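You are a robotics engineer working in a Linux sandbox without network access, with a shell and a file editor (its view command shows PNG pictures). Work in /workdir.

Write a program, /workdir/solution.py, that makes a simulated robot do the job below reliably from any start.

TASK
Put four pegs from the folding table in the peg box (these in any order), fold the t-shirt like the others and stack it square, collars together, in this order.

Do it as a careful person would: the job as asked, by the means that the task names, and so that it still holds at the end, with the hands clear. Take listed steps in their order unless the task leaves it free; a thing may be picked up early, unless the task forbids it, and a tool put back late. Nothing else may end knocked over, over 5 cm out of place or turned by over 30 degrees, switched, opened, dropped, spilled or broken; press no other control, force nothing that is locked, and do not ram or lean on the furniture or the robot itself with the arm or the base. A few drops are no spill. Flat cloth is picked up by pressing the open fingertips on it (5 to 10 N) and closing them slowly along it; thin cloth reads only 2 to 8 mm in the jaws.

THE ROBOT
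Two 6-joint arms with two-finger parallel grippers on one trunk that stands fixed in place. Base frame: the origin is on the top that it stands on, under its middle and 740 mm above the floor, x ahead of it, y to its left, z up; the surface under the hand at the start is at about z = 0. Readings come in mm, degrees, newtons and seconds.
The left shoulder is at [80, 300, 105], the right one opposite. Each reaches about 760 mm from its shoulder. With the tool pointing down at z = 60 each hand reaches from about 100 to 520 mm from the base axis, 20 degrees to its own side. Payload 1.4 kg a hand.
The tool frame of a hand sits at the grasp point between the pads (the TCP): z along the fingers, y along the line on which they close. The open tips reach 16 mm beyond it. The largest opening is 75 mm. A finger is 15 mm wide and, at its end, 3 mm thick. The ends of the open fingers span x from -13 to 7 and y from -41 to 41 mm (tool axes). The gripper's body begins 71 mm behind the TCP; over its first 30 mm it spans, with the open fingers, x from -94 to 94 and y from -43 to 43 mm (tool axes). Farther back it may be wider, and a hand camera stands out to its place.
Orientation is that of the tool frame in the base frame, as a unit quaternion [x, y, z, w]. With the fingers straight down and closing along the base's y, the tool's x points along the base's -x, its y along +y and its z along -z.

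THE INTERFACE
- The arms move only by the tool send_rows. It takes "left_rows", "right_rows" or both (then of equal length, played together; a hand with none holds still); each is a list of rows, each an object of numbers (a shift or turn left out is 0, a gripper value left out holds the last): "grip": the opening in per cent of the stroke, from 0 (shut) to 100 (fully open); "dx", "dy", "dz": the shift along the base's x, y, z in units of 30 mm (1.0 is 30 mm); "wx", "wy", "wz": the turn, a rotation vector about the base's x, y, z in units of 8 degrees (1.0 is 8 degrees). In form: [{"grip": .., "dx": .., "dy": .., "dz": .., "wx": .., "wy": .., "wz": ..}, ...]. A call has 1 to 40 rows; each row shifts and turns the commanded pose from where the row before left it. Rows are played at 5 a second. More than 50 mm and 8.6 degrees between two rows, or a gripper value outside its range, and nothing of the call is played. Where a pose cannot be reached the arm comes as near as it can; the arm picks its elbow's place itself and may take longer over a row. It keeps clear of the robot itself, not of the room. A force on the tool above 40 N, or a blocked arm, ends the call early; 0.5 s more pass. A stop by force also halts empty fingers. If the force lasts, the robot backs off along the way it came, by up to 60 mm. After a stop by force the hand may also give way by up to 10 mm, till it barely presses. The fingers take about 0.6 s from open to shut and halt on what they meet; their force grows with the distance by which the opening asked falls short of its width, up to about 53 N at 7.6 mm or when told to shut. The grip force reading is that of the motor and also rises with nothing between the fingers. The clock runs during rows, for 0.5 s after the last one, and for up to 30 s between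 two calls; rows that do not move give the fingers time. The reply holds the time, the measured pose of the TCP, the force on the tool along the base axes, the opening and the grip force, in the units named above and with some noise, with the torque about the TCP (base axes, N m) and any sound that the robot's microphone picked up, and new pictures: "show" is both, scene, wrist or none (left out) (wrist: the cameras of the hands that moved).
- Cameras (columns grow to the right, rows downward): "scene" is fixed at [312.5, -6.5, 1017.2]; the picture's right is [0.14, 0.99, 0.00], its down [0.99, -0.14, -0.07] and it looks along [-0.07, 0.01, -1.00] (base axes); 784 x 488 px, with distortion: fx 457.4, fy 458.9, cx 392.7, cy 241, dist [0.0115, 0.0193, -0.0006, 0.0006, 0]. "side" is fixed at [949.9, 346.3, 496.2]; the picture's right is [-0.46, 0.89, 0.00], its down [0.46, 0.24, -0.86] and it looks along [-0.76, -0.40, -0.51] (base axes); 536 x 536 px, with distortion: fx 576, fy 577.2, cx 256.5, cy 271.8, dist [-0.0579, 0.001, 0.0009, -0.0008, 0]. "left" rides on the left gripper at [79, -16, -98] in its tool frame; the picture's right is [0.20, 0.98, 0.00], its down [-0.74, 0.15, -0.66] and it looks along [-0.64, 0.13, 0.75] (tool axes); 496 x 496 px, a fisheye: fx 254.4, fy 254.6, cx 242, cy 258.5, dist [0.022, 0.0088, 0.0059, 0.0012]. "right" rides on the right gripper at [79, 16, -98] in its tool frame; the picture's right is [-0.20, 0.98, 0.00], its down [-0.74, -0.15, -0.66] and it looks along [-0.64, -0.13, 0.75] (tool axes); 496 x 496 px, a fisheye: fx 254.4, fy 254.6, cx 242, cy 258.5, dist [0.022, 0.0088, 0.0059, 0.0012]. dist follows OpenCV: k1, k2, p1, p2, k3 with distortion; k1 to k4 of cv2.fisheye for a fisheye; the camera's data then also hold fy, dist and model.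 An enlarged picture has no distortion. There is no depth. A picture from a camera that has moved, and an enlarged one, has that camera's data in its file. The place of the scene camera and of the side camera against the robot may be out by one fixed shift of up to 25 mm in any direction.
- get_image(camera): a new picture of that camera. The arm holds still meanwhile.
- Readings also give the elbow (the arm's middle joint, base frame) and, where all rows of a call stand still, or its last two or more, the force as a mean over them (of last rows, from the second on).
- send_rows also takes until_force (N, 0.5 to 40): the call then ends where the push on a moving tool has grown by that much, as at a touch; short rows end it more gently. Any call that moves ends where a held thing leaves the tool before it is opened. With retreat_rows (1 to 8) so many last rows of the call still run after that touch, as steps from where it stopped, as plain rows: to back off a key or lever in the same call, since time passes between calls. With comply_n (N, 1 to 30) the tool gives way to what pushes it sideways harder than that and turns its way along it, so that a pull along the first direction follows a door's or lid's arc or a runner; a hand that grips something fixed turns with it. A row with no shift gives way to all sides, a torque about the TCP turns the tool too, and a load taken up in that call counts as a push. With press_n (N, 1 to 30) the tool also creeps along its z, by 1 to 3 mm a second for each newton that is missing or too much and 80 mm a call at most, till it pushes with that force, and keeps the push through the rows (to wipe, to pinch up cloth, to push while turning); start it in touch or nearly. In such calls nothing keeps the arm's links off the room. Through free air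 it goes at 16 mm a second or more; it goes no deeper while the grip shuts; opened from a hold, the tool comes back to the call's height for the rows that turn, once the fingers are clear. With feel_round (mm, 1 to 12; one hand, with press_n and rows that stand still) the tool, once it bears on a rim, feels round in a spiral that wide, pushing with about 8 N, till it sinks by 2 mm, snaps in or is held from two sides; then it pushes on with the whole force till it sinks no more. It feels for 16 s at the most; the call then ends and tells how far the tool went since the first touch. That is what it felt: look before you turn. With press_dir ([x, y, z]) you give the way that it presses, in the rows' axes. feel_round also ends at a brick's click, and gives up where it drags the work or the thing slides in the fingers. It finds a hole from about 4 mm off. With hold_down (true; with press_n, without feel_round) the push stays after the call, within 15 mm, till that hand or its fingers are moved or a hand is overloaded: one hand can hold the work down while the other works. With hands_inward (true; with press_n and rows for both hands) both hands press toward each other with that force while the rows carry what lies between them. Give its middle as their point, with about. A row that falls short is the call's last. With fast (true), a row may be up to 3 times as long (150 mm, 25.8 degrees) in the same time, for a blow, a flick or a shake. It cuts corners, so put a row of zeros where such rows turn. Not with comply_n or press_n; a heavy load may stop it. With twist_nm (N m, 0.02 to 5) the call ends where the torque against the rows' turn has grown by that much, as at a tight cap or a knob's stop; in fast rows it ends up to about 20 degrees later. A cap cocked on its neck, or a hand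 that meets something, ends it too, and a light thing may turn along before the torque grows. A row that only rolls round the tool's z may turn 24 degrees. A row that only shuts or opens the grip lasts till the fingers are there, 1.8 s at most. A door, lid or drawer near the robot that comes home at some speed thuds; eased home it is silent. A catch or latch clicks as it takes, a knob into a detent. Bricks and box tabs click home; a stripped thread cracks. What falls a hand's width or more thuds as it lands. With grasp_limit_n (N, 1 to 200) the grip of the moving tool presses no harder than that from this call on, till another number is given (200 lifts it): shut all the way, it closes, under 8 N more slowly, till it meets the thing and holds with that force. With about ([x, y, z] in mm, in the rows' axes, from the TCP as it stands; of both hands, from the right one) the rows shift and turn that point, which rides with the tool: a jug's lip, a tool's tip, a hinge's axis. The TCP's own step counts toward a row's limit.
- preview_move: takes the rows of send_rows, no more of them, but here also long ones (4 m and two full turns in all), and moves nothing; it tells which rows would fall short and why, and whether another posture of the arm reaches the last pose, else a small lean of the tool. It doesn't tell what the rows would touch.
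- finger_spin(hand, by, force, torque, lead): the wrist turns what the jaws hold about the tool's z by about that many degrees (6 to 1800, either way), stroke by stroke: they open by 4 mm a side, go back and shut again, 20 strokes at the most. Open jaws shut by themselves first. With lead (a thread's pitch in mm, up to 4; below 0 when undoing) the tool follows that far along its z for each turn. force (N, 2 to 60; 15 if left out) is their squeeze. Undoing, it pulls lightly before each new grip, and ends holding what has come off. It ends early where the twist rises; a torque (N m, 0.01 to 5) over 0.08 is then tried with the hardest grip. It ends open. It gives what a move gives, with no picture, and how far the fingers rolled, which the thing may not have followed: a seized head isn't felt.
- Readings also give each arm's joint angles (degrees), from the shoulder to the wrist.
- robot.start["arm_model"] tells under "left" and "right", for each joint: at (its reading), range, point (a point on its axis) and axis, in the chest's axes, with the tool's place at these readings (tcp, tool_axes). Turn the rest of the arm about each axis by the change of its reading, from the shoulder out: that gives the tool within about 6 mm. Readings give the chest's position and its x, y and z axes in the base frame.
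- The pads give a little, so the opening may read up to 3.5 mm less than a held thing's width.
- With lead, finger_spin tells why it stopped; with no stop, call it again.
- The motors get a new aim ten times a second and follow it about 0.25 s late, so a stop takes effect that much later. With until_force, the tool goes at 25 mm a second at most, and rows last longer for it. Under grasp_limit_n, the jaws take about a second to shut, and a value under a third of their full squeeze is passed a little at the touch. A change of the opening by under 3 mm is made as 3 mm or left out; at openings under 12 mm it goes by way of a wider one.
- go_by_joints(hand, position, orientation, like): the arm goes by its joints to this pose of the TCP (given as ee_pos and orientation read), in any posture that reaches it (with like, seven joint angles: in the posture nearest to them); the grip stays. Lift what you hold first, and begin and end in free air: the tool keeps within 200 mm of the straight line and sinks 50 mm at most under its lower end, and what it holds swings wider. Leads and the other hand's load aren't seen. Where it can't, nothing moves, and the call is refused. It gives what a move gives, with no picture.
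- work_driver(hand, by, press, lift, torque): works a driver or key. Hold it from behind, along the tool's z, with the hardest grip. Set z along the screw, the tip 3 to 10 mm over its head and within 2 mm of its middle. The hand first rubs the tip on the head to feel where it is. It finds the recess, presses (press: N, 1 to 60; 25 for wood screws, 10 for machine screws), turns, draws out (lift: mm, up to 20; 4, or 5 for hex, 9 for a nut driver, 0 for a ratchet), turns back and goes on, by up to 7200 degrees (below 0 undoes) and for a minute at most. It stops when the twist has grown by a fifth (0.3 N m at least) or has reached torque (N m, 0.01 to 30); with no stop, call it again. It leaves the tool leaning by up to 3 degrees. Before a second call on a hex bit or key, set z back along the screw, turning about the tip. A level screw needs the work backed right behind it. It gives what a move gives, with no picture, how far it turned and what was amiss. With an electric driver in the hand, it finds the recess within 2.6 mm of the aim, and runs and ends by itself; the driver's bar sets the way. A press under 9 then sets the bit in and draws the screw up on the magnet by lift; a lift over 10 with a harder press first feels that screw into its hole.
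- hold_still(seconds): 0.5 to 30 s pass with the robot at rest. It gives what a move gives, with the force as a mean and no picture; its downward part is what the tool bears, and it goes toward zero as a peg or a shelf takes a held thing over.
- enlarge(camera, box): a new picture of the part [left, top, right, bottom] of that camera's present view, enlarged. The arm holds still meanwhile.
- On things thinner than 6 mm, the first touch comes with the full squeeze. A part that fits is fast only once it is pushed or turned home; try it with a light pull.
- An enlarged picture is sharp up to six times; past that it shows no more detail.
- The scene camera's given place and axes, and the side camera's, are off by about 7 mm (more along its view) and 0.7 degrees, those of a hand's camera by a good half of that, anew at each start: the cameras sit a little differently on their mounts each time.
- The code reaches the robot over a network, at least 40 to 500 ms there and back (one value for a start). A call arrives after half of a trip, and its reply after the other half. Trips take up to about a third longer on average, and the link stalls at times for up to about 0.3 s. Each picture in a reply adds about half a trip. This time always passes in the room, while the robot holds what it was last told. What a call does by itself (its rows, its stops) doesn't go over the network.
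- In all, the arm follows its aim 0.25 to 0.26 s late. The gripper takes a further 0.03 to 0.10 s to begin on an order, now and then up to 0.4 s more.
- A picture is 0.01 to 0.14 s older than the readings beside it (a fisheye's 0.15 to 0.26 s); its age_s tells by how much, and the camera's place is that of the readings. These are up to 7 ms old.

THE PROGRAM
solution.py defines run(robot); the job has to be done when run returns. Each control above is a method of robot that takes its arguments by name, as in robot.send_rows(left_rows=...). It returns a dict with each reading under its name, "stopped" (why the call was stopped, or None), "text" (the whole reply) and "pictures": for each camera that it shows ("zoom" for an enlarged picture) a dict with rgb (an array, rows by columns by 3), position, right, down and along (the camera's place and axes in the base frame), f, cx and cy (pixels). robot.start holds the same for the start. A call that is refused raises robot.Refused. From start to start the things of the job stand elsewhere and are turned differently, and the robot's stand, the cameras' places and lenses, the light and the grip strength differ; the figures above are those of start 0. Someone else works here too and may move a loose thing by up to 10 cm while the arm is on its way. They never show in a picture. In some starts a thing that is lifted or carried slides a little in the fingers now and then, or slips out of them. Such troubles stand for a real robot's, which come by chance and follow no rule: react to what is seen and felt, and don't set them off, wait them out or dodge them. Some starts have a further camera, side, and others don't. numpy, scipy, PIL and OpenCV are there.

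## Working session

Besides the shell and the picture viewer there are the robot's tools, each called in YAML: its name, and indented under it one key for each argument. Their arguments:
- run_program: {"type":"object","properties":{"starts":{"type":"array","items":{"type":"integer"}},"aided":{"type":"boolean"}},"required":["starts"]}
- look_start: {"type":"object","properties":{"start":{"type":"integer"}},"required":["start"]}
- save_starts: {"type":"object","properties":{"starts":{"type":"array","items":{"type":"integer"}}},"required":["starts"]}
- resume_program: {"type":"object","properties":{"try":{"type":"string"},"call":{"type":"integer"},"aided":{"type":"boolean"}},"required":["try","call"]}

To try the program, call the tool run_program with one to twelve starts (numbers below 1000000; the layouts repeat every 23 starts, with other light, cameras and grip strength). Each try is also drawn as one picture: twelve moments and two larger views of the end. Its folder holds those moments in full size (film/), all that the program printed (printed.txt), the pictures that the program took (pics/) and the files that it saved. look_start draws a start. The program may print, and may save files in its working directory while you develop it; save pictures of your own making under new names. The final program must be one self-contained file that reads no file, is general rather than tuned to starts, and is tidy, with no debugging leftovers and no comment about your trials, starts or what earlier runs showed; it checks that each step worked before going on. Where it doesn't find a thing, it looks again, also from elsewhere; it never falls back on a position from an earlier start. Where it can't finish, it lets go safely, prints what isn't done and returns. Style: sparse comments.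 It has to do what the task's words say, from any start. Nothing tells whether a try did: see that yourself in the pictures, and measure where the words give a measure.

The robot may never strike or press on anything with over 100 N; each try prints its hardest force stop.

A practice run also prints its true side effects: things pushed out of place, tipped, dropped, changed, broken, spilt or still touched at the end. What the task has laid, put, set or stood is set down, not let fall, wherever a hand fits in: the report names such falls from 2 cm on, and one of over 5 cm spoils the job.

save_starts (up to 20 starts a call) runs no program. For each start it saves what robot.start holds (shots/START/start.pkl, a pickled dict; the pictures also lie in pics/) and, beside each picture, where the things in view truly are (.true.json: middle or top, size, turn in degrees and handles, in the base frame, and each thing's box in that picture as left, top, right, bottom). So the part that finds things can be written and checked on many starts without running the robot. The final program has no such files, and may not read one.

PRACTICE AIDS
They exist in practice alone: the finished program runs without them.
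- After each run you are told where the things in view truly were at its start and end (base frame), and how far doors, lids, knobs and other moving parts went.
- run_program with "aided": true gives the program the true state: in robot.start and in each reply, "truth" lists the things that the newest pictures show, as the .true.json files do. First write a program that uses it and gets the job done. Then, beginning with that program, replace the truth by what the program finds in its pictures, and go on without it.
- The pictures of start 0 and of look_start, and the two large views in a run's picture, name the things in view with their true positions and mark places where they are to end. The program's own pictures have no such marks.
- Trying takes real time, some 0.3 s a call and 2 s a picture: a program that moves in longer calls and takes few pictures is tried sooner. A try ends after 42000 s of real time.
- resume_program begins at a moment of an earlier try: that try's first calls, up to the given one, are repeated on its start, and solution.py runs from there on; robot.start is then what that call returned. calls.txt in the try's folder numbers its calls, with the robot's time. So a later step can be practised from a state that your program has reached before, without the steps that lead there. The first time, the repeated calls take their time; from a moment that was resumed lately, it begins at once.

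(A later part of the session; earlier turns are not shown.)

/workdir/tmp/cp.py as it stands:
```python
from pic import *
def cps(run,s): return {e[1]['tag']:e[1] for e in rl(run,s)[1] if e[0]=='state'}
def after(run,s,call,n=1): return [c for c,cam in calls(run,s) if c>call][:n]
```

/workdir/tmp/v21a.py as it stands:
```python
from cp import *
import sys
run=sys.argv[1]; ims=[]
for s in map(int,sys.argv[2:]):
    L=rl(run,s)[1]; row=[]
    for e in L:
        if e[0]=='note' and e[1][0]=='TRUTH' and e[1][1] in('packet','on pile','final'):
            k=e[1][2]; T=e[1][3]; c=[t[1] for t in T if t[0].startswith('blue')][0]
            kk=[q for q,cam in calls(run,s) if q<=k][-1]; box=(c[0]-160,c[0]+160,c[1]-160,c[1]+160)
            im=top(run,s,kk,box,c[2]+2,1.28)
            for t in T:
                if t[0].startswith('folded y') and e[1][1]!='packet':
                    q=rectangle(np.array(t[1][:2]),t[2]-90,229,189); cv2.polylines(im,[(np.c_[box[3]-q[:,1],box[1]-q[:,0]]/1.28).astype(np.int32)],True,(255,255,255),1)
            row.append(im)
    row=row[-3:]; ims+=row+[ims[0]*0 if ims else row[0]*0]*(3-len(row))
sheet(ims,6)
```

run_program:
  starts: [160,161,164,166,167,168,171,174,175,179,181,182]
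  aided: true

```text
start 160: the program ran to its end; ended at 755 s after 331 calls; force stops 1, the hardest at 40 N; side effects: none; picture: runs/024_start160/film.png
truly, at the start (base frame, mm): peg middle [191.0, -172.0, 8.0], turned -173.0 degrees; peg box inside top [352.0, 116.0, 5.0], turned 68.0 degrees; peg middle [428.0, -258.0, 8.0], turned 67.0 degrees; peg middle [146.0, -58.0, 8.0], turned -62.0 degrees; peg middle [240.0, -12.0, 8.0], turned 116.0 degrees; blue t-shirt middle [447.0, -51.0, 32.0], its own corners (two of the hem, then the upper outer ends) [[461.0, -65.0, 21.0], [459.0, -44.0, 1.0], [384.0, -55.0, 1.0], [536.0, 8.0, 7.0]], the middle of its top edge [428.0, 8.0, 1.0], 19% lying open; peg box middle [352.0, 116.0, 20.0], turned 68.0 degrees; folded yellow t-shirt middle [681.0, -71.0, 31.0], turned 29.0 degrees; folded red t-shirt middle [686.0, -59.0, 10.0], turned 26.0 degrees
truly, at the end (base frame, mm): peg middle [335.0, 119.0, 13.0], turned 70.0 degrees; peg box inside top [352.0, 111.0, 5.0], turned 68.0 degrees; peg middle [372.0, 102.0, 13.0], turned -108.0 degrees; peg middle [362.0, 124.0, 29.0], turned 123.0 degrees; peg middle [346.0, 100.0, 29.0], turned 115.0 degrees; blue t-shirt middle [702.0, -79.0, 55.0], its own corners (two of the hem, then the upper outer ends) [[654.0, -11.0, 51.0], [661.0, -1.0, 55.0], [722.0, -68.0, 50.0], [644.0, -105.0, 54.0]], the middle of its top edge [637.0, 10.0, 38.0], 25% lying open
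Done.

start 161: the program ran to its end; ended at 583 s after 362 calls; force stops 1, the hardest at 40 N; side effects: none; picture: runs/024_start161/film.png
truly, at the start (base frame, mm): peg middle [189.0, 29.0, 8.0], turned 142.0 degrees; peg box inside top [347.0, -200.0, 5.0], turned 114.0 degrees; peg middle [554.0, -69.0, 8.0], turned -40.0 degrees; peg middle [578.0, 158.0, 8.0], turned -72.0 degrees; peg middle [144.0, -233.0, 8.0], turned -85.0 degrees; blue t-shirt middle [329.0, 135.0, 32.0], its own corners (two of the hem, then the upper outer ends) [[345.0, 146.0, 21.0], [324.0, 149.0, 1.0], [315.0, 74.0, 1.0], [295.0, 238.0, 7.0]], the middle of its top edge [266.0, 134.0, 1.0], 19% lying open; folded yellow t-shirt middle [452.0, 347.0, 31.0], turned 84.0 degrees; folded red t-shirt middle [442.0, 361.0, 10.0], turned 81.0 degrees; peg box middle [347.0, -200.0, 20.0], turned 114.0 degrees
truly, at the end (base frame, mm): peg middle [339.0, -202.0, 13.0], turned -67.0 degrees; peg box inside top [356.0, -196.0, 5.0], turned 114.0 degrees; peg middle [378.0, -187.0, 13.0], turned 113.0 degrees; peg middle [350.0, -182.0, 29.0], turned -13.0 degrees; peg middle [370.0, -213.0, 29.0], turned 161.0 degrees; blue t-shirt middle [459.0, 343.0, 55.0], its own corners (two of the hem, then the upper outer ends) [[384.0, 320.0, 54.0], [383.0, 369.0, 48.0], [427.0, 319.0, 72.0], [442.0, 357.0, 47.0]], the middle of its top edge [343.0, 376.0, 41.0], 29% lying open
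Done.

start 164: the program ran to its end; ended at 868 s after 397 calls; force stops 1, the hardest at 40 N; side effects: none; picture: runs/024_start164/film.png
truly, at the start (base frame, mm): peg middle [48.0, -126.0, 8.0], turned -125.0 degrees; peg box inside top [529.0, -313.0, 5.0], turned 118.0 degrees; peg middle [446.0, -174.0, 8.0], turned 176.0 degrees; peg middle [359.0, -321.0, 8.0], turned -109.0 degrees; peg middle [598.0, 89.0, 8.0], turned -99.0 degrees; blue t-shirt middle [323.0, 28.0, 32.0], its own corners (two of the hem, then the upper outer ends) [[342.0, 33.0, 21.0], [323.0, 42.0, 1.0], [294.0, -28.0, 1.0], [318.0, 135.0, 7.0]], the middle of its top edge [262.0, 42.0, 1.0], 19% lying open; folded yellow t-shirt middle [361.0, 296.0, 31.0], turned 74.0 degrees; folded red t-shirt middle [354.0, 307.0, 10.0], turned 72.0 degrees; peg box middle [529.0, -313.0, 20.0], turned 118.0 degrees
truly, at the end (base frame, mm): peg middle [513.0, -306.0, 13.0], turned 128.0 degrees; peg box inside top [516.0, -306.0, 5.0], turned 120.0 degrees; peg middle [532.0, -296.0, 13.0], turned -60.0 degrees; peg middle [505.0, -288.0, 29.0], turned 170.0 degrees; peg middle [504.0, -338.0, 13.0], turned 130.0 degrees; blue t-shirt middle [357.0, 306.0, 56.0], its own corners (two of the hem, then the upper outer ends) [[296.0, 317.0, 49.0], [299.0, 357.0, 61.0], [341.0, 311.0, 53.0], [301.0, 336.0, 57.0]], the middle of its top edge [255.0, 367.0, 43.0], 28% lying open; folded yellow t-shirt middle [352.0, 301.0, 31.0], turned 71.0 degrees; folded red t-shirt middle [344.0, 308.0, 10.0], turned 68.0 degrees
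Done.

start 166: the program ran to its end; ended at 428 s after 264 calls; force stops 0; side effects: none; picture: runs/024_start166/film.png
truly, at the start (base frame, mm): peg middle [302.0, -5.0, 8.0], turned -169.0 degrees; peg box inside top [544.0, -144.0, 5.0], turned 160.0 degrees; peg middle [138.0, -190.0, 8.0], turned 138.0 degrees; peg middle [201.0, 66.0, 8.0], turned 107.0 degrees; peg middle [354.0, -173.0, 8.0], turned -58.0 degrees; blue t-shirt middle [414.0, 150.0, 32.0], its own corners (two of the hem, then the upper outer ends) [[433.0, 151.0, 21.0], [416.0, 165.0, 1.0], [373.0, 102.0, 1.0], [430.0, 256.0, 7.0]], the middle of its top edge [357.0, 177.0, 1.0], 20% lying open; folded yellow t-shirt middle [424.0, 407.0, 31.0], turned 108.0 degrees; folded red t-shirt middle [411.0, 407.0, 10.0], turned 106.0 degrees; peg box middle [544.0, -144.0, 20.0], turned 160.0 degrees
truly, at the end (base frame, mm): peg middle [539.0, -153.0, 13.0], turned -18.0 degrees; peg box inside top [545.0, -132.0, 5.0], turned 161.0 degrees; peg middle [555.0, -119.0, 13.0], turned 161.0 degrees; peg middle [529.0, -127.0, 29.0], turned 33.0 degrees; peg middle [555.0, -141.0, 29.0], turned 29.0 degrees; blue t-shirt middle [414.0, 150.0, 32.0], its own corners (two of the hem, then the upper outer ends) [[433.0, 151.0, 21.0], [416.0, 165.0, 1.0], [373.0, 102.0, 1.0], [430.0, 256.0, 7.0]], the middle of its top edge [357.0, 177.0, 1.0], 20% lying open; folded yellow t-shirt middle [424.0, 407.0, 31.0], turned 108.0 degrees; folded red t-shirt middle [411.0, 407.0, 10.0], turned 106.0 degrees
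Not done: t-shirt (the peg box could not be moved out of the way)

start 167: the program ran to its end; ended at 961 s after 434 calls; force stops 0; side effects: none; picture: runs/024_start167/film.png
truly, at the start (base frame, mm): peg middle [481.0, -453.0, 8.0], turned -8.0 degrees; peg box inside top [330.0, -231.0, 5.0], turned -18.0 degrees; peg middle [535.0, -223.0, 8.0], turned -99.0 degrees; peg middle [570.0, -400.0, 8.0], turned -8.0 degrees; peg middle [287.0, -455.0, 8.0], turned 75.0 degrees; blue t-shirt middle [365.0, -1.0, 32.0], its own corners (two of the hem, then the upper outer ends) [[385.0, 1.0, 21.0], [367.0, 14.0, 1.0], [327.0, -51.0, 1.0], [377.0, 106.0, 7.0]], the middle of its top edge [307.0, 24.0, 1.0], 20% lying open; folded yellow t-shirt middle [395.0, 228.0, 31.0], turned 97.0 degrees; folded red t-shirt middle [381.0, 230.0, 10.0], turned 94.0 degrees; peg box middle [330.0, -231.0, 20.0], turned -18.0 degrees
truly, at the end (base frame, mm): peg middle [317.0, -243.0, 13.0], turned 162.0 degrees; peg box inside top [328.0, -226.0, 5.0], turned -19.0 degrees; peg middle [329.0, -201.0, 13.0], turned -15.0 degrees; peg middle [309.0, -220.0, 29.0], turned 41.0 degrees; peg middle [355.0, -236.0, 25.0], turned -147.0 degrees; blue t-shirt middle [413.0, 223.0, 55.0], its own corners (two of the hem, then the upper outer ends) [[335.0, 182.0, 59.0], [329.0, 224.0, 50.0], [410.0, 238.0, 49.0], [392.0, 173.0, 50.0]], the middle of its top edge [306.0, 203.0, 41.0], 26% lying open
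Done.

start 168: the program ran to its end; ended at 759 s after 458 calls; force stops 0; side effects: tee pile was pushed out of place; picture: runs/024_start168/film.png
truly, at the start (base frame, mm): peg middle [214.0, -38.0, 8.0], turned -163.0 degrees; peg box inside top [325.0, -224.0, 5.0], turned -10.0 degrees; peg middle [546.0, 54.0, 8.0], turned -114.0 degrees; peg middle [175.0, -221.0, 8.0], turned 77.0 degrees; peg middle [485.0, -95.0, 8.0], turned -164.0 degrees; blue t-shirt middle [358.0, 107.0, 32.0], its own corners (two of the hem, then the upper outer ends) [[374.0, 118.0, 21.0], [353.0, 120.0, 1.0], [347.0, 45.0, 1.0], [319.0, 207.0, 7.0]], the middle of its top edge [296.0, 101.0, 1.0], 20% lying open; peg box middle [325.0, -224.0, 20.0], turned -10.0 degrees; folded yellow t-shirt middle [416.0, 447.0, 31.0], turned 90.0 degrees; folded red t-shirt middle [405.0, 455.0, 10.0], turned 88.0 degrees
truly, at the end (base frame, mm): peg middle [328.0, -200.0, 13.0], turned -10.0 degrees; peg box inside top [325.0, -221.0, 5.0], turned -10.0 degrees; peg middle [321.0, -241.0, 13.0], turned 166.0 degrees; peg middle [347.0, -223.0, 29.0], turned -144.0 degrees; peg middle [315.0, -225.0, 29.0], turned -145.0 degrees; blue t-shirt middle [477.0, 399.0, 54.0], its own corners (two of the hem, then the upper outer ends) [[418.0, 379.0, 47.0], [402.0, 410.0, 54.0], [452.0, 353.0, 56.0], [444.0, 365.0, 52.0]], the middle of its top edge [354.0, 404.0, 38.0], 28% lying open; folded yellow t-shirt middle [476.0, 396.0, 31.0], turned 96.0 degrees; folded red t-shirt middle [462.0, 393.0, 10.0], turned 93.0 degrees
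Not done: putting the pile back (the pile is not back in its place)

start 171: the program ran to its end; ended at 986 s after 410 calls; force stops 0; side effects: none; picture: runs/024_start171/film.png
truly, at the start (base frame, mm): peg middle [106.0, 19.0, 8.0], turned 172.0 degrees; peg box inside top [266.0, 156.0, 5.0], turned 75.0 degrees; peg middle [524.0, -296.0, 8.0], turned -22.0 degrees; peg middle [170.0, -230.0, 8.0], turned 175.0 degrees; peg middle [276.0, -232.0, 8.0], turned -116.0 degrees; blue t-shirt middle [452.0, -53.0, 32.0], its own corners (two of the hem, then the upper outer ends) [[454.0, -72.0, 21.0], [467.0, -55.0, 1.0], [403.0, -14.0, 1.0], [559.0, -66.0, 7.0]], the middle of its top edge [477.0, 5.0, 1.0], 20% lying open; peg box middle [266.0, 156.0, 20.0], turned 75.0 degrees; folded yellow t-shirt middle [706.0, -101.0, 31.0], turned -12.0 degrees; folded red t-shirt middle [719.0, -93.0, 10.0], turned -15.0 degrees
truly, at the end (base frame, mm): peg middle [243.0, 174.0, 13.0], turned -105.0 degrees; peg box inside top [263.0, 155.0, 5.0], turned 76.0 degrees; peg middle [281.0, 155.0, 13.0], turned -102.0 degrees; peg middle [266.0, 176.0, 29.0], turned -58.0 degrees; peg middle [256.0, 144.0, 29.0], turned 123.0 degrees; blue t-shirt middle [695.0, -114.0, 57.0], its own corners (two of the hem, then the upper outer ends) [[700.0, -26.0, 52.0], [736.0, -31.0, 55.0], [728.0, -144.0, 64.0], [690.0, -101.0, 55.0]], the middle of its top edge [743.0, -11.0, 43.0], 25% lying open
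Done.

start 174: the program ran to its end; ended at 966 s after 419 calls; force stops 1, the hardest at 40 N; side effects: none; picture: runs/024_start174/film.png
truly, at the start (base frame, mm): peg middle [561.0, 28.0, 8.0], turned -163.0 degrees; peg box inside top [453.0, -420.0, 5.0], turned 73.0 degrees; peg middle [218.0, -246.0, 8.0], turned 29.0 degrees; peg middle [251.0, -353.0, 8.0], turned -21.0 degrees; peg middle [149.0, -409.0, 8.0], turned 160.0 degrees; blue t-shirt middle [420.0, -86.0, 32.0], its own corners (two of the hem, then the upper outer ends) [[438.0, -80.0, 21.0], [419.0, -72.0, 1.0], [393.0, -143.0, 1.0], [410.0, 20.0, 7.0]], the middle of its top edge [358.0, -74.0, 1.0], 20% lying open; folded yellow t-shirt middle [367.0, 257.0, 31.0], turned 86.0 degrees; folded red t-shirt middle [357.0, 269.0, 10.0], turned 83.0 degrees; peg box middle [453.0, -420.0, 20.0], turned 73.0 degrees
truly, at the end (base frame, mm): peg middle [472.0, -427.0, 13.0], turned -100.0 degrees; peg box inside top [451.0, -418.0, 5.0], turned 74.0 degrees; peg middle [434.0, -414.0, 13.0], turned 74.0 degrees; peg middle [454.0, -442.0, 29.0], turned 120.0 degrees; peg middle [457.0, -403.0, 29.0], turned 127.0 degrees; blue t-shirt middle [363.0, 266.0, 55.0], its own corners (two of the hem, then the upper outer ends) [[268.0, 245.0, 53.0], [309.0, 252.0, 48.0], [348.0, 300.0, 51.0], [347.0, 216.0, 50.0]], the middle of its top edge [258.0, 272.0, 49.0], 26% lying open; peg box middle [451.0, -418.0, 20.0], turned 74.0 degrees; folded yellow t-shirt middle [350.0, 249.0, 31.0], turned 86.0 degrees; folded red t-shirt middle [344.0, 259.0, 10.0], turned 87.0 degrees
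Done.

start 175: the program ran to its end; ended at 748 s after 316 calls; force stops 2, the hardest at 40 N; side effects: none; picture: runs/024_start175/film.png
truly, at the start (base frame, mm): peg middle [550.0, 110.0, 8.0], turned -112.0 degrees; peg box inside top [519.0, -107.0, 5.0], turned -68.0 degrees; peg middle [521.0, -303.0, 8.0], turned -6.0 degrees; peg middle [371.0, -141.0, 8.0], turned -62.0 degrees; peg middle [501.0, 262.0, 8.0], turned 74.0 degrees; blue t-shirt middle [372.0, 74.0, 32.0], its own corners (two of the hem, then the upper outer ends) [[391.0, 81.0, 21.0], [370.0, 88.0, 1.0], [349.0, 15.0, 1.0], [355.0, 180.0, 7.0]], the middle of its top edge [310.0, 82.0, 1.0], 19% lying open; folded yellow t-shirt middle [387.0, 453.0, 31.0], turned 106.0 degrees; folded red t-shirt middle [374.0, 452.0, 10.0], turned 104.0 degrees; peg box middle [519.0, -107.0, 20.0], turned -68.0 degrees
truly, at the end (base frame, mm): peg middle [499.0, -108.0, 13.0], turned -67.0 degrees; peg box inside top [519.0, -103.0, 5.0], turned -67.0 degrees; peg middle [541.0, -90.0, 13.0], turned -66.0 degrees; peg middle [513.0, -74.0, 29.0], turned 157.0 degrees; peg middle [530.0, -121.0, 13.0], turned -56.0 degrees; blue t-shirt middle [405.0, 445.0, 57.0], its own corners (two of the hem, then the upper outer ends) [[352.0, 402.0, 59.0], [345.0, 444.0, 60.0], [396.0, 462.0, 47.0], [396.0, 391.0, 64.0]], the middle of its top edge [290.0, 439.0, 43.0], 26% lying open; folded yellow t-shirt middle [398.0, 448.0, 31.0], turned 97.0 degrees; folded red t-shirt middle [385.0, 443.0, 10.0], turned 95.0 degrees
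Done.

start 179: the program ran to its end; ended at 850 s after 340 calls; force stops 0; side effects: none; picture: runs/024_start179/film.png
truly, at the start (base frame, mm): peg middle [258.0, -232.0, 8.0], turned -55.0 degrees; peg box inside top [398.0, -243.0, 5.0], turned 11.0 degrees; peg middle [179.0, -170.0, 8.0], turned -61.0 degrees; peg middle [447.0, 170.0, 8.0], turned -54.0 degrees; peg middle [418.0, -62.0, 8.0], turned -117.0 degrees; blue t-shirt middle [267.0, 164.0, 32.0], its own corners (two of the hem, then the upper outer ends) [[279.0, 179.0, 21.0], [258.0, 176.0, 1.0], [274.0, 102.0, 1.0], [202.0, 250.0, 7.0]], the middle of its top edge [208.0, 142.0, 1.0], 20% lying open; peg box middle [398.0, -243.0, 20.0], turned 11.0 degrees; folded yellow t-shirt middle [314.0, 374.0, 31.0], turned 92.0 degrees; folded red t-shirt middle [302.0, 381.0, 10.0], turned 90.0 degrees
truly, at the end (base frame, mm): peg middle [403.0, -254.0, 13.0], turned 12.0 degrees; peg box inside top [395.0, -236.0, 5.0], turned 11.0 degrees; peg middle [394.0, -215.0, 13.0], turned -170.0 degrees; peg middle [374.0, -237.0, 29.0], turned -106.0 degrees; peg middle [415.0, -231.0, 29.0], turned 59.0 degrees; blue t-shirt middle [324.0, 363.0, 55.0], its own corners (two of the hem, then the upper outer ends) [[241.0, 342.0, 47.0], [237.0, 371.0, 53.0], [288.0, 355.0, 47.0], [302.0, 343.0, 46.0]], the middle of its top edge [218.0, 366.0, 46.0], 27% lying open; folded yellow t-shirt middle [319.0, 367.0, 31.0], turned 89.0 degrees; folded red t-shirt middle [308.0, 372.0, 10.0], turned 86.0 degrees
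Done.

start 181: the program ran to its end; ended at 884 s after 402 calls; force stops 1, the hardest at 40 N; side effects: none; picture: runs/024_start181/film.png
truly, at the start (base frame, mm): peg middle [172.0, -129.0, 8.0], turned 119.0 degrees; peg box inside top [385.0, -177.0, 5.0], turned -160.0 degrees; peg middle [151.0, -249.0, 8.0], turned 154.0 degrees; peg middle [436.0, -35.0, 8.0], turned -152.0 degrees; peg middle [481.0, 128.0, 8.0], turned -119.0 degrees; blue t-shirt middle [264.0, 95.0, 32.0], its own corners (two of the hem, then the upper outer ends) [[281.0, 104.0, 21.0], [260.0, 108.0, 1.0], [250.0, 33.0, 1.0], [232.0, 197.0, 7.0]], the middle of its top edge [202.0, 94.0, 1.0], 19% lying open; folded yellow t-shirt middle [363.0, 375.0, 31.0], turned 79.0 degrees; folded red t-shirt middle [355.0, 389.0, 10.0], turned 77.0 degrees; peg box middle [385.0, -177.0, 20.0], turned -160.0 degrees
truly, at the end (base frame, mm): peg middle [365.0, -159.0, 13.0], turned -157.0 degrees; peg box inside top [382.0, -174.0, 5.0], turned -161.0 degrees; peg middle [389.0, -194.0, 13.0], turned 22.0 degrees; peg middle [403.0, -166.0, 24.0], turned -130.0 degrees; peg middle [363.0, -183.0, 29.0], turned -109.0 degrees; blue t-shirt middle [426.0, -67.0, 6.0], its own corners (two of the hem, then the upper outer ends) [[495.0, -310.0, 2.0], [499.0, -38.0, 15.0], [185.0, 43.0, 4.0], [559.0, -61.0, -80.0]], the middle of its top edge [426.0, 93.0, 2.0], 52% lying open; folded yellow t-shirt middle [369.0, 375.0, 31.0], turned 84.0 degrees; folded red t-shirt middle [359.0, 387.0, 10.0], turned 82.0 degrees
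Not done: t-shirt (time)

start 182: the program ran to its end; ended at 748 s after 357 calls; force stops 0; side effects: none; picture: runs/024_start182/film.png
truly, at the start (base frame, mm): peg middle [49.0, -122.0, 8.0], turned 69.0 degrees; peg box inside top [464.0, -279.0, 5.0], turned -151.0 degrees; peg middle [605.0, -342.0, 8.0], turned 108.0 degrees; peg middle [278.0, -205.0, 8.0], turned 60.0 degrees; peg middle [299.0, -89.0, 8.0], turned -47.0 degrees; blue t-shirt middle [418.0, 51.0, 32.0], its own corners (two of the hem, then the upper outer ends) [[437.0, 53.0, 21.0], [420.0, 66.0, 1.0], [380.0, 1.0, 1.0], [430.0, 158.0, 7.0]], the middle of its top edge [360.0, 76.0, 1.0], 19% lying open; folded yellow t-shirt middle [469.0, 274.0, 31.0], turned 111.0 degrees; folded red t-shirt middle [456.0, 276.0, 10.0], turned 108.0 degrees; peg box middle [464.0, -279.0, 20.0], turned -151.0 degrees
truly, at the end (base frame, mm): peg middle [447.0, -254.0, 13.0], turned 28.0 degrees; peg box inside top [461.0, -275.0, 5.0], turned -151.0 degrees; peg middle [466.0, -282.0, 13.0], turned 31.0 degrees; peg middle [496.0, -284.0, 30.0], turned 35.0 degrees; peg middle [452.0, -277.0, 29.0], turned 77.0 degrees; blue t-shirt middle [486.0, 261.0, 54.0], its own corners (two of the hem, then the upper outer ends) [[447.0, 202.0, 54.0], [405.0, 245.0, 51.0], [469.0, 235.0, 68.0], [414.0, 217.0, 47.0]], the middle of its top edge [372.0, 233.0, 30.0], 28% lying open
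Done.
```

```bash
cd /workdir; for s in 160 161 164 166 167 168 171 174 175 179 181 182; do echo "== $s $(grep -c '^stage' runs/024_start$s/log.txt) lays; $(grep -E '^END' runs/024_start$s/log.txt)"; grep -E '^(spoilt|SPOILT|carry failed|untangle|on pile|FAILED|open|strip|left folded)' runs/024_start$s/log.txt | cut -c1-150; done; python3 tmp/v21a.py 024 160 161 164 167 168 171
```

```text
== 160 6 lays; END 6205.2
open [12.5, 39.6, 1.1] [140.0, 15.4] -1.94
open [7.9, -3.9, -5.6] [155.6, -0.3] -0.15
left folded [[153.2, 2.9], -0.47] [-2.5, 0.0, -1.5, -1.0, -2.5]
strip [[587.1, -0.2], -0.06] 444.12 [79.9, 82.0, 82.0, 80.1, 78.1] [-80.1, -82.0, -80.0, -79.9, -79.9]
on pile [[520.0, 6.5], 5.89] [-12.6, -2.7] 2.26 -3.66 19.3
on pile [[711.5, -80.2], -54.89] [-13.5, -4.4] 2.55 -4.21 23.48
== 161 4 lays; END 4746.89
open [8.1, -31.9, -5.9] [149.0, -4.7] -1.17
left folded [[146.1, -2.1], -1.32] [-5.4, -4.0, -2.6, -1.3, -1.9]
strip [[581.4, -19.7], -1.65] 446.61 [84.6, 88.4, 90.1, 91.9, 89.5] [-83.6, -88.0, -84.2, -90.5, -90.8]
on pile [[504.4, 18.3], 11.28] [-10.6, 2.6] -0.47 -7.17 16.89
on pile [[459.3, 348.7], -9.64] [-11.4, 2.4] -1.11 -7.51 17.46
== 164 9 lays; END 7346.09
open [8.8, -1.7, -5.1] [166.6, -6.8] 0.95
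left folded [[162.4, -6.7], 1.23] [1.2, 1.9, 0.6, -0.9, 0.0]
strip [[597.0, -8.0], -0.03] 444.05 [87.9, 89.9, 89.9, 90.0, 94.0] [-86.1, -90.1, -90.1, -92.0, -92.0]
on pile [[503.2, -5.6], 11.03] [-6.5, 3.4] -1.04 -5.25 12.26
on pile [[361.5, 318.0], -15.35] [-8.6, -11.1] -5.73 -6.53 26.18
== 166 0 lays; END 1522.89
FAILED t-shirt Traceback (most recent call last):
== 167 17 lays; END 9690.56
spoilt a pinch came up empty
open [8.0, -36.3, 25.9] [124.8, -2.5] -7.01
open [4.6, 9.0, 2.6] [133.8, 7.5] -6.27
left folded [[133.4, 8.3], -6.04] [-2.3, 1.4, 0.4, -1.9, -1.7]
strip [[563.9, -35.8], -5.43] 439.48 [82.3, 85.1, 83.7, 81.1, 80.2] [-83.4, -83.1, -81.4, -80.3, -84.0]
on pile [[470.3, -28.5], 2.55] [-11.1, 0.3] 0.3 -6.34 16.53
on pile [[416.0, 224.7], 9.4] [-10.9, 0.6] 1.1 -6.61 17.81
== 168 5 lays; END 5969.82
open [10.7, -10.7, -6.4] [135.0, -3.0] -3.36
left folded [[131.6, 0.6], -3.62] [-6.5, -4.7, -3.4, -3.1, 0.3]
strip [[564.9, -32.0], -2.68] 445.46 [87.4, 89.7, 89.0, 89.8, 90.6] [-87.3, -86.5, -87.7, -90.8, -90.0]
on pile [[478.8, -27.7], 0.29] [-7.9, 2.1] 1.4 27.58 19.95
FAILED putting the pile back Traceback (most recent call last):
== 171 7 lays; END 6788.54
open [27.7, 7.5, 27.2] [140.0, -58.7] 2.25
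open [7.0, -6.5, -3.6] [145.2, 10.1] -6.35
left folded [[142.2, 19.1], -7.49] [-8.9, -6.8, -7.2, -9.3, -6.5]
strip [[572.4, -43.3], -6.9] 442.4 [80.1, 83.3, 83.1, 81.6, 84.4] [-78.4, -78.6, -78.9, -80.1, -83.5]
on pile [[489.0, -19.1], -3.69] [-0.4, -0.1] -1.3 -6.39 6.53
on pile [[700.2, -111.3], -109.12] [-5.8, 1.1] -0.42 -6.97 7.76
== 174 5 lays; END 7408.78
open [6.5, -20.2, 25.0] [117.0, 11.8] -4.68
open [5.7, 3.8, 17.9] [142.1, 8.1] -0.23
spoilt a pinch came up empty
left folded [[140.6, 13.3], -0.86] [-1.0, -0.1, -1.2, 1.7, 2.7]
strip [[572.3, 3.3], -1.07] 441.35 [82.8, 85.9, 87.1, 86.2, 87.3] [-81.2, -82.2, -83.1, -84.0, -86.9]
on pile [[464.9, 17.0], -4.36] [-1.8, 2.0] 4.77 -5.74 13.03
on pile [[358.4, 267.3], -3.66] [-0.6, -0.4] 5.27 7.09 12.08
== 175 6 lays; END 6250.47
open [6.5, 29.2, 18.6] [114.7, 7.6] 1.09
open [5.9, -3.2, 13.3] [141.3, 2.7] -1.25
left folded [[137.4, 7.0], -1.67] [-4.9, -1.2, -1.4, 0.3, 2.0]
strip [[572.0, -4.0], -1.02] 430.32 [80.4, 83.5, 82.5, 83.6, 82.6] [-79.8, -82.7, -81.7, -82.6, -83.5]
on pile [[478.0, 18.9], 9.49] [-6.2, -6.5] 3.41 -6.5 15.34
on pile [[398.7, 452.0], 10.3] [-7.8, -9.1] -0.15 -4.26 9.7
== 179 5 lays; END 6425.63
open [11.4, 1.0, 4.2] [125.1, 0.1] -1.5
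left folded [[124.0, 4.8], -1.93] [-6.6, -2.5, -0.5, 1.5, 3.4]
strip [[548.8, -14.3], -1.59] 425.78 [85.5, 89.2, 90.9, 92.5, 92.0] [-82.8, -83.0, -83.4, -85.8, -90.1]
on pile [[465.3, 31.4], 2.17] [-3.8, -2.6] -0.23 -6.16 9.51
on pile [[322.2, 372.7], 0.07] [-7.2, -2.6] 0.4 1.79 14.05
== 181 14 lays; END 8709.46
open [12.8, -4.5, 3.3] [131.7, 6.2] -2.75
left folded [[131.4, 15.7], -4.03] [-2.4, 1.8, 4.0, 2.3, 4.3]
strip [[557.0, -17.6], -3.62] 432.39 [85.8, 89.6, 91.4, 89.2, 91.0] [-81.1, -82.7, -81.5, -83.5, -88.0]
SPOILT TypeError('expected non-empty vector for x')
FAILED t-shirt , in g
== 182 5 lays; END 5973.11
open [9.3, 1.9, -1.4] [154.3, 7.8] -1.73
left folded [[152.3, 8.8], -1.67] [-2.9, -3.1, -3.4, -1.6, 2.1]
strip [[590.4, -9.4], -1.99] 449.75 [82.5, 84.6, 88.6, 90.6, 92.8] [-81.8, -83.9, -85.8, -89.4, -91.6]
on pile [[507.8, 13.5], 1.39] [-11.6, 1.9] 1.24 -6.92 15.92
on pile [[486.1, 267.5], 23.72] [-12.1, 2.5] 0.66 -7.63 16.43
```

```bash
cd /workdir; cat tmp/v21a.py; ls -la tmp/*.png | tail -3
```

```text
from cp import *
import sys
run=sys.argv[1]; ims=[]
for s in map(int,sys.argv[2:]):
    L=rl(run,s)[1]; row=[]
    for e in L:
        if e[0]=='note' and e[1][0]=='TRUTH' and e[1][1] in('packet','on pile','final'):
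            k=e[1][2]; T=e[1][3]; c=[t[1] for t in T if t[0].startswith('blue')][0]
            kk=[q for q,cam in calls(run,s) if q<=k][-1]; box=(c[0]-160,c[0]+160,c[1]-160,c[1]+160)
            im=top(run,s,kk,box,c[2]+2,1.28)
            for t in T:
                if t[0].startswith('folded y') and e[1][1]!='packet':
                    q=rectangle(np.array(t[1][:2]),t[2]-90,229,189); cv2.polylines(im,[(np.c_[box[3]-q[:,1],box[1]-q[:,0]]/1.28).astype(np.int32)],True,(255,255,255),1)
            row.append(im)
    row=row[-3:]; ims+=row+[ims[0]*0 if ims else row[0]*0]*(3-len(row))
sheet(ims,6)
-rw-r--r-- 1 agent agent 7008411 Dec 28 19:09 tmp/s2.png
-rw-r--r-- 1 agent agent 2739590 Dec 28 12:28 tmp/t0.png
-rw-r--r-- 1 agent agent 2762807 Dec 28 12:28 tmp/t12.png
```

View /workdir/tmp/a.png

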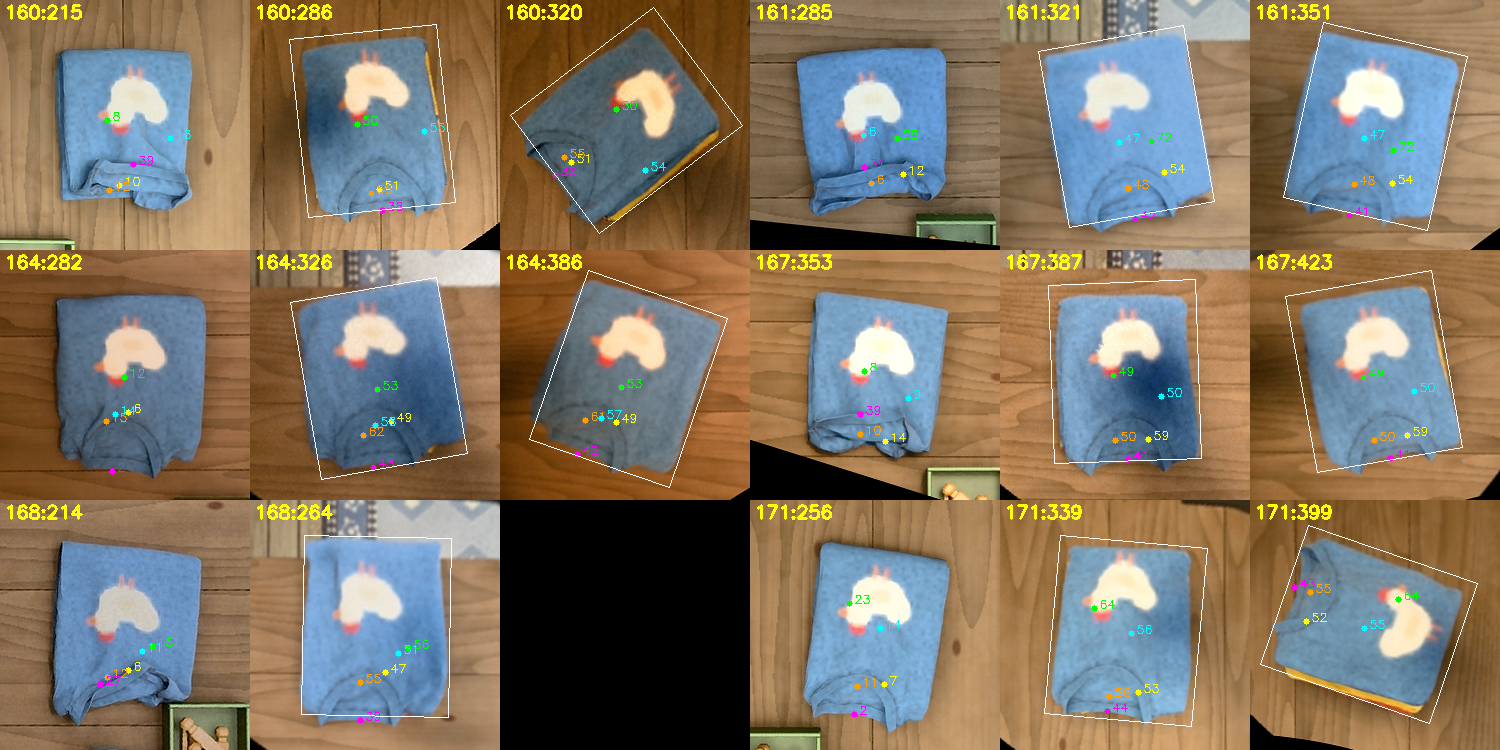

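```bash
cd /workdir; python3 tmp/v21a.py 024 174 175 179 182; grep -E '^(slide|box|wall|FAILED)' runs/024_start166/log.txt | cut -c1-130 | tail -32; grep -c preview runs/024_start166/log.txt
```

```text
wall -10 [-2.8, -1.8, 16.1]
box [[281.2, -126.4], 170.18] [[280.0, -134.3], 170.07]
slide [[280.0, -134.3], 170.07] [[31.0, 124.0], 180.0]
box [[282.3, -127.0], 170.05] [[280.0, -134.3], 170.07]
wall 0 [-4.3, 0.1, 11.4]
wall 10 [-4.0, 0.1, 11.8]
wall -10 [-4.4, -0.4, 16.0]
box [[280.9, -125.8], 170.78] [[280.0, -134.3], 170.07]
slide [[280.0, -134.3], 170.07] [[31.0, 124.0], 180.0]
box [[281.9, -127.9], 170.05] [[280.0, -134.3], 170.07]
wall 0 [-4.9, 0.3, 11.3]
wall 10 [-3.9, -0.3, 13.2]
wall -10 [-3.4, 0.4, 16.5]
box [[281.7, -126.8], 170.14] [[280.0, -134.3], 170.07]
slide [[280.0, -134.3], 170.07] [[31.0, 124.0], 180.0]
box [[281.6, -127.7], 170.08] [[280.0, -134.3], 170.07]
wall 0 [-3.4, 0.7, 12.1]
wall 10 [-2.8, 1.4, 12.2]
wall -10 [-2.7, -0.4, 16.2]
box [[281.6, -126.6], 170.14] [[280.0, -134.3], 170.07]
slide [[280.0, -134.3], 170.07] [[31.0, 124.0], 180.0]
box [[282.0, -127.0], 169.96] [[280.0, -134.3], 170.07]
wall 0 [-5.2, -1.1, 11.2]
wall 10 [-3.2, 0.8, 11.4]
wall -10 [-3.0, 0.7, 16.6]
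box [[281.9, -127.1], 170.02] [[280.0, -134.3], 170.07]
FAILED t-shirt Traceback (most recent call last):
slide [[280.0, -134.3], 170.07] [[542.6, -144.6], 160.15]
box [[283.0, -125.3], 170.32] [[280.0, -134.3], 170.07]
wall 0 [-0.8, -0.1, 4.0]
box [[545.0, -132.6], 160.73] [[542.6, -144.6], 160.15]
slide [[542.6, -144.6], 160.15] [[542.6, -144.6], 160.15]
40
```

View /workdir/tmp/a.png

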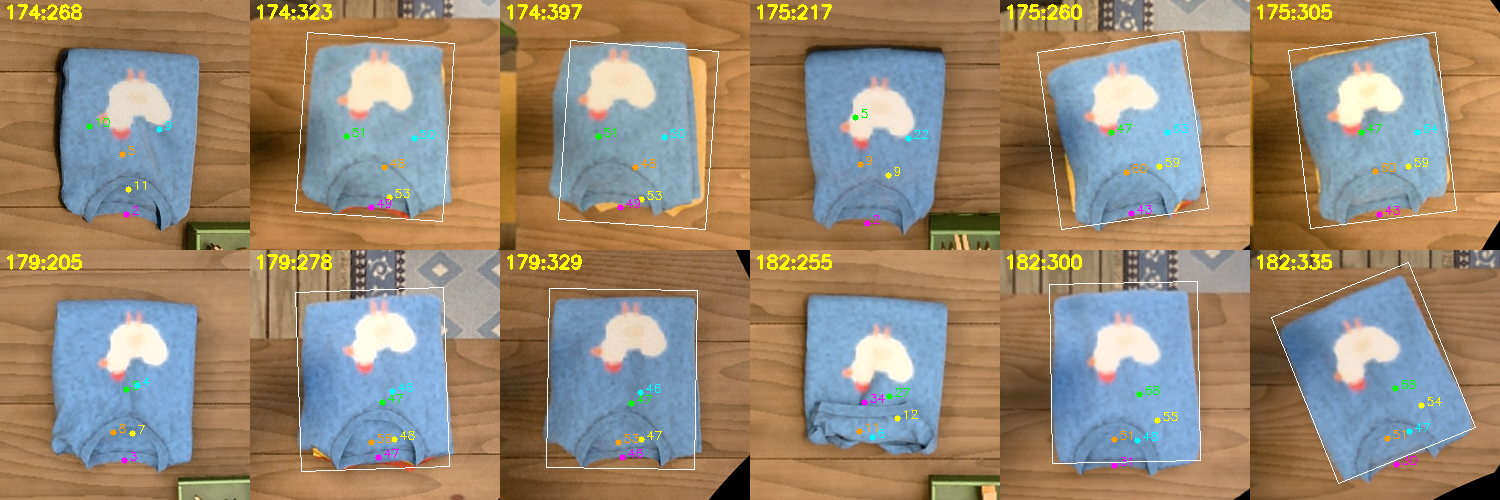

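```bash
cd /workdir; grep -n -A60 '^slide' runs/024_start166/log.txt | head -75 | cut -c1-170
```

```text
177:slide [[542.6, -144.6], 160.15] [[31.0, -124.0], 180.0]
178-  #103 t=None +3s preview_move   right hand would fall short: row 10, 11 (row 10: the arm would meet the robot's body; short by 59.0 mm and 2.0 degrees; another postu
179-  #104 t=None +1s preview_move   right hand would fall short: row 10, 11 (row 10: the arm would meet the robot's body; short by 57.0 mm and 3.0 degrees; another postu
180-  #105 t=None +1s preview_move   right hand would fall short: row 10, 11 (row 10: the arm would meet the robot's body; short by 58.0 mm and 1.0 degrees; another postu
181-  #106 t=None +1s preview_move   right hand would fall short: row 10, 11 (row 10: the arm would meet the robot's body; short by 56.0 mm and 1.0 degrees; another postu
182-  #107 t=None +1s preview_move   right hand would fall short: row 10, 11 (row 10: the arm would meet the robot's body; short by 60.0 mm and 2.0 degrees; another postu
183-  #108 t=None +1s preview_move   right hand would fall short: row 10, 11 (row 10: the arm would meet the robot's body; short by 59.0 mm and 3.0 degrees; another postu
184-  #109 t=None +1s preview_move   right hand would fall short: row 10, 11 (row 10: the arm would meet the robot's body; short by 59.0 mm and 3.0 degrees; another postu
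185-  #110 t=None +1s preview_move   right hand would fall short: row 10, 11 (row 10: the arm would meet the robot's body; short by 123.0 mm and 3.0 degrees; no clear pos
186-  #111 t=None +1s preview_move   right hand would fall short: row 10, 11 (row 10: the arm would meet the robot's body; short by 28.0 mm and 1.0 degrees; no clear post
187-  #112 t=None +1s preview_move   right hand would fall short: row 9, 10, 11 (row 9: the arm would meet the robot's body; short by 10.0 mm and 1.0 degrees; another pos
188-  #113 t=None +1s preview_move   right hand would fall short: row 9, 10, 11 (row 9: the arm would meet the robot's body; short by 19.0 mm and 1.0 degrees; another pos
189-  #114 t=None +1s preview_move   right hand would fall short: row 10, 11 (row 10: the arm would meet the robot's body; short by 11.0 mm and 0.0 degrees; another postu
190-  #115 t=None +1s preview_move   right hand would fall short: row 10, 11 (row 10: the arm would meet the robot's body; short by 43.0 mm and 1.0 degrees; no clear post
191-  #116 t=None +1s preview_move   right hand would fall short: row 9, 10, 11 (row 9: the arm would meet the robot's body; short by 33.0 mm and 2.0 degrees; another pos
192-  #117 t=None +1s preview_move   right hand would fall short: row 9, 10, 11 (row 9: the arm would meet the robot's body; short by 24.0 mm and 1.0 degrees; another pos
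193-  #118 t=None +1s preview_move   right hand would fall short: row 9, 10, 11 (row 9: the arm would meet the robot's body; short by 14.0 mm and 1.0 degrees; another pos
194-  #119 t=None +1s preview_move   right hand would fall short: row 9, 10, 11 (row 9: the arm would meet the robot's body; short by 44.0 mm and 3.0 degrees; another pos
195-  #120 t=None +1s preview_move   right hand would fall short: row 9, 10, 11 (row 9: the arm would meet the robot's body; short by 35.0 mm and 2.0 degrees; another pos
196-  #121 t=None +2s preview_move   right hand would fall short: row 9, 10, 11 (row 9: the arm would meet the robot's body; short by 50.0 mm and 3.0 degrees; another pos
197-  #122 t=None +1s preview_move   right hand would fall short: row 9, 10, 11 (row 9: the arm would meet the robot's body; short by 25.0 mm and 1.0 degrees; another pos
198-  #123 t=None +2s preview_move   every row is in reach
199-  #124 t=232.9 +9s send_rows 13 r[478, -124, 107] w32.0 F[0, 0, 0]
200-  #125 t=None +2s get_image right 
201-  # shirt [[433, 151, 21], [416, 165, 1], [373, 102, 1], [430, 256, 7]] [357.0, 177.0, 1.0] 0.2
202-box [[543.1, -144.4], 160.37] [[542.6, -144.6], 160.15]
203-  #126 t=235.6 +7s send_rows 6 r[477, -123, 50] w32.0 F[-1, 1, 0]
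204-wall 0 [-3.5, -0.9, 9.5]
205-  #127 t=236.5 +4s send_rows 1 r[478, -124, 80] w32.0 F[-1, 0, -2]
206-  #128 t=238.2 +5s send_rows 5 r[468, -123, 49] w32.0 F[3, 1, 1]
207-wall 10 [-3.1, -4.3, 8.1]
208-  #129 t=240.4 +8s send_rows 1 r[468, -123, 49] w4.7 F[0, 1, 0]
209-  #130 t=243.3 +14s send_rows 11 r[215, -121, 51] w4.7 F[0, 0, 1]
210-  #131 t=244.4 +4s send_rows 1 r[214, -120, 51] w21.6 F[1, 1, 0]
211-  #132 t=245.8 +4s send_rows 3 r[214, -124, 102] w21.6 F[-1, 1, -1]
212-  #133 t=None +3s get_image right 
213-  # shirt [[433, 151, 21], [416, 165, 1], [373, 102, 1], [430, 256, 7]] [357.0, 177.0, 1.0] 0.2
214-box [[283.1, -124.9], 169.83] [[280.0, -134.3], 170.07]
215:slide [[280.0, -134.3], 170.07] [[31.0, -124.0], 180.0]
216-  #134 t=None +5s preview_move   every row is in reach
217-  #135 t=250.0 +6s send_rows 7 r[341, -149, 106] w31.7 F[2, 1, 1]
218-  #136 t=None +3s get_image right 
219-  # shirt [[433, 151, 21], [416, 165, 1], [373, 102, 1], [430, 256, 7]] [357.0, 177.0, 1.0] 0.2
220-box [[281.2, -127.3], 170.67] [[280.0, -134.3], 170.07]
221-  #137 t=252.7 +7s send_rows 6 r[341, -148, 52] w31.7 F[0, 1, 1]
222-wall 0 [-4.2, -2.6, 11.7]
223-  #138 t=253.8 +3s send_rows 1 r[341, -149, 78] w31.7 F[-2, -1, -3]
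224-  #139 t=255.5 +5s send_rows 5 r[351, -149, 53] w31.7 F[0, 0, 1]
225-wall 10 [-4.4, -1.1, 12.7]
226-  #140 t=256.4 +3s send_rows 1 r[351, -149, 79] w31.7 F[-2, -1, -3]
227-  #141 t=258.4 +6s send_rows 6 r[333, -146, 56] w31.7 F[3, 1, 5]
228-wall -10 [-1.9, -2.5, 15.8]
229-  #142 t=259.3 +3s send_rows 1 r[333, -147, 78] w31.7 F[0, -1, -2]
230-  #143 t=260.4 +3s send_rows 2 r[332, -148, 103] w31.7 F[0, 0, -1]
231-  #144 t=None +2s get_image right 
232-  # shirt [[433, 151, 21], [416, 165, 1], [373, 102, 1], [430, 256, 7]] [357.0, 177.0, 1.0] 0.2
233-box [[279.7, -126.5], 171.16] [[280.0, -134.3], 170.07]
234:slide [[280.0, -134.3], 170.07] [[31.0, -124.0], 180.0]
235-  #145 t=None +6s preview_move   every row is in reach
236-  #146 t=265.0 +6s send_rows 7 r[339, -150, 106] w31.7 F[1, 2, 1]
237-  #147 t=None +3s get_image right 
238-  # shirt [[433, 151, 21], [416, 165, 1], [373, 102, 1], [430, 256, 7]] [357.0, 177.0, 1.0] 0.2
239-box [[281.2, -127.1], 170.13] [[280.0, -134.3], 170.07]
240-  #148 t=267.7 +6s send_rows 6 r[341, -148, 52] w31.7 F[0, 0, 0]
241-wall 0 [-3.9, -2.3, 11.8]
242-  #149 t=268.7 +3s send_rows 1 r[340, -148, 80] w31.7 F[5, 4, 0]
243-  #150 t=270.4 +5s send_rows 5 r[351, -148, 52] w31.7 F[-1, 0, 0]
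244-wall 10 [-3.6, -0.6, 11.5]
245-  #151 t=271.3 +3s send_rows 1 r[350, -149, 78] w31.7 F[0, 1, -3]
246-  #152 t=273.3 +6s send_rows 6 r[332, -146, 56] w31.7 F[2, 1, 4]
247-wall -10 [-2.8, -2.1, 15.9]
248-  #153 t=274.3 +4s send_rows 1 r[331, -149, 77] w31.7 F[-1, -1, -2]
249-  #154 t=275.4 +3s send_rows 2 r[331, -147, 103] w31.7 F[-2, -2, -2]
250-  #155 t=None +2s get_image right 
251-  # shirt [[433, 151, 21], [416, 165, 1], [373, 102, 1], [430, 256, 7]] [357.0, 177.0, 1.0] 0.2
```

```bash
cd /workdir; sed -n '/CHECKPOINT slid/,$p' runs/024_start168/log.txt | grep -vE '^  #' | cut -c1-210 | head -90
```

```text
CHECKPOINT slid 251 4341
mask
packet [[191.0, -22.7], -4.23] [221.4, 184.9] 10.44 0.96 0.9 [-1.6, 2.3, -0.9]
try 34.24 [10.11, 24.13]
pinch {'left': [292.0, 44.5, 16.9, -94.2, -0.9, -12.0], 'right': [274.1, -108.6, 16.5, 85.8, 2.7, 35.9]}
lacking 0 {'left': 0.0, 'right': 0.0} {'left': [0.2, -1.2, 8.0], 'right': [6.7, 7.7, 6.8]}
laid {'left': [-8.3, -4.0, 4.5], 'right': [-4.4, 2.1, 2.2]}
mask
packet [[470.9, -25.6], 1.69] [240.2, 187.1] 42.58 5.4 0.93 [-2.6, 1.2, 1.9]
showing None
on pile [[478.8, -27.7], 0.29] [-7.9, 2.1] 1.4 27.58 19.95
TRUTH on pile 264 [['blue t-shi', [479.0, -27.0, 54.0], None], ['folded yel', [477.0, -29.0, 31.0], 89.0], ['folded red', [467.0, -27.0, 10.0], 87.0]]
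expect the t-shirt does not lie square on the pile 21.58
pile at [474.0, -5.0] 0.05 250.09 235.87 [[478.8, -27.7], 0.29]
pile at [474.8, -27.5] 179.79 248.18 195.45 [[478.8, -27.7], 0.29]
TRUTH pile [[474.8, -27.5], -0.21] [['y', [477.0, -29.0, 31.0], -1.0], ['r', [467.0, -27.0, 10.0], -3.0]]
CHECKPOINT stacked 268 4843
pile at [473.8, -4.2] 0.05 249.69 237.46 [[478.8, -27.7], 0.29]
pile at [474.9, -27.2] 179.79 248.1 195.91 [[478.8, -27.7], 0.29]
TRUTH pile [[478.8, -27.4], 0.29] [['y', [477.0, -29.0, 31.0], -1.0], ['r', [467.0, -27.0, 10.0], -3.0]]
left 463.34
plan [52.0, 52.0, 53.3]
push right 90.0 0.0 0.0 145.0 [[478.8, -27.4], 0.29] [[478.1, 117.5], 0.29] [470.4, -133.1, 17.9, -97.2, -0.1, 22.0] [469.6, 21.9, 13.5, -81.4, -0.1, 22.0]
floor 2.23
pushed [1.7, -5.7, 0.8] -2.88
pile at [478.9, 121.7] 176.98 247.01 190.06 [[478.1, 117.5], 0.29]
TRUTH pile [[482.8, 121.3], -2.51] []
left 316.83
plan [40.3, 41.0, 41.1]
push left 90.0 0.0 21.75 145.0 [[482.8, 121.3], -2.51] [[461.7, 264.8], 19.24] [476.8, 16.6, 14.1, -93.4, 26.6, 18.4] [494.0, 174.5, 17.6, -75.3, 7.8, 27.8]
floor 3.48
pushed [1.0, -3.9, 5.1] 5.75
pile at [465.1, 276.8] 14.33 242.28 193.52 [[461.7, 264.8], 19.24]
TRUTH pile [[468.9, 277.6], 14.83] [['y', [469.0, 269.0, 31.0], 14.0], ['r', [457.0, 261.0, 10.0], 11.0]]
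left 161.22
plan [27.3, 30.0, 31.2]
push left 90.0 9.0 0.0 95.0 [[468.9, 277.6], 14.83] [[430.6, 364.5], 14.83] [498.8, 177.5, 17.7, -75.0, 4.0, 18.7] [450.2, 270.9, 19.2, -63.5, -5.6, 21.3]
floor 1.75
pushed [-2.8, -13.5, -2.3] -0.34
pile at [437.0, 368.9] 8.19 243.14 194.07 [[430.6, 364.5], 14.83]
TRUTH pile [[440.9, 369.3], 8.69] [['y', [443.0, 359.0, 31.0], 9.0], ['r', [430.0, 353.0, 10.0], 6.0]]
left 65.47
plan [22.7, 23.6, 23.7]
push left 90.0 0.0 -3.75 25.0 [[440.9, 369.3], 8.69] [[437.9, 394.1], 4.94] [434.6, 261.5, 19.5, -95.1, -3.3, 21.7] [423.7, 296.9, 19.7, -89.7, -1.9, 21.9]
floor 3.95
pushed [-4.5, -8.3, -2.0] 0.6
pile at [439.2, 405.3] 177.42 255.43 194.39 [[437.9, 394.1], 4.94]
TRUTH pile [[443.1, 404.9], -2.08] [['y', [440.0, 389.0, 31.0], -1.0], ['r', [429.0, 392.0, 10.0], -4.0]]
left 32.34
plan [23.8, 28.2, 30.8]
push left 0.0 9.0 7.5 25.0 [[443.1, 404.9], -2.08] [[467.7, 409.6], 5.42] [317.1, 364.7, 20.2, 103.8, 22.0, -0.8] [357.7, 356.8, 19.6, 100.7, 21.9, 2.1]
floor 7.5
floor 2.43
pushed [-8.0, -2.3, -0.7] 3.1
pile at [474.5, 411.3] 4.57 258.36 194.29 [[467.7, 409.6], 5.42]
TRUTH pile [[478.5, 411.4], 5.07] [['y', [476.0, 396.0, 31.0], 6.0], ['r', [462.0, 393.0, 10.0], 3.0]]
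left 50.46
plan [71.3, 78.4, 81.2]
FAILED putting the pile back Traceback (most recent call last):
  File "solution.py", line 2256, in attempt
    step()
    ~~~~^^
  File "solution.py", line 2096, in go_home
    raise Failed('the pile is not back in its place')
<run_path>.Failed: the pile is not back in its place

slide [[31.0, -124.0], 180.0] [[323.8, -225.9], 170.04]
box [[31.4, -119.3], 181.63] [[31.0, -124.0], 180.0]
wall 0 [6.1, 0.7, 0.8]
box [[322.3, -222.0], 169.39] [[323.8, -225.9], 170.04]
slide [[323.8, -225.9], 170.04] [[323.8, -225.9], 170.04]
END 5969.82
```

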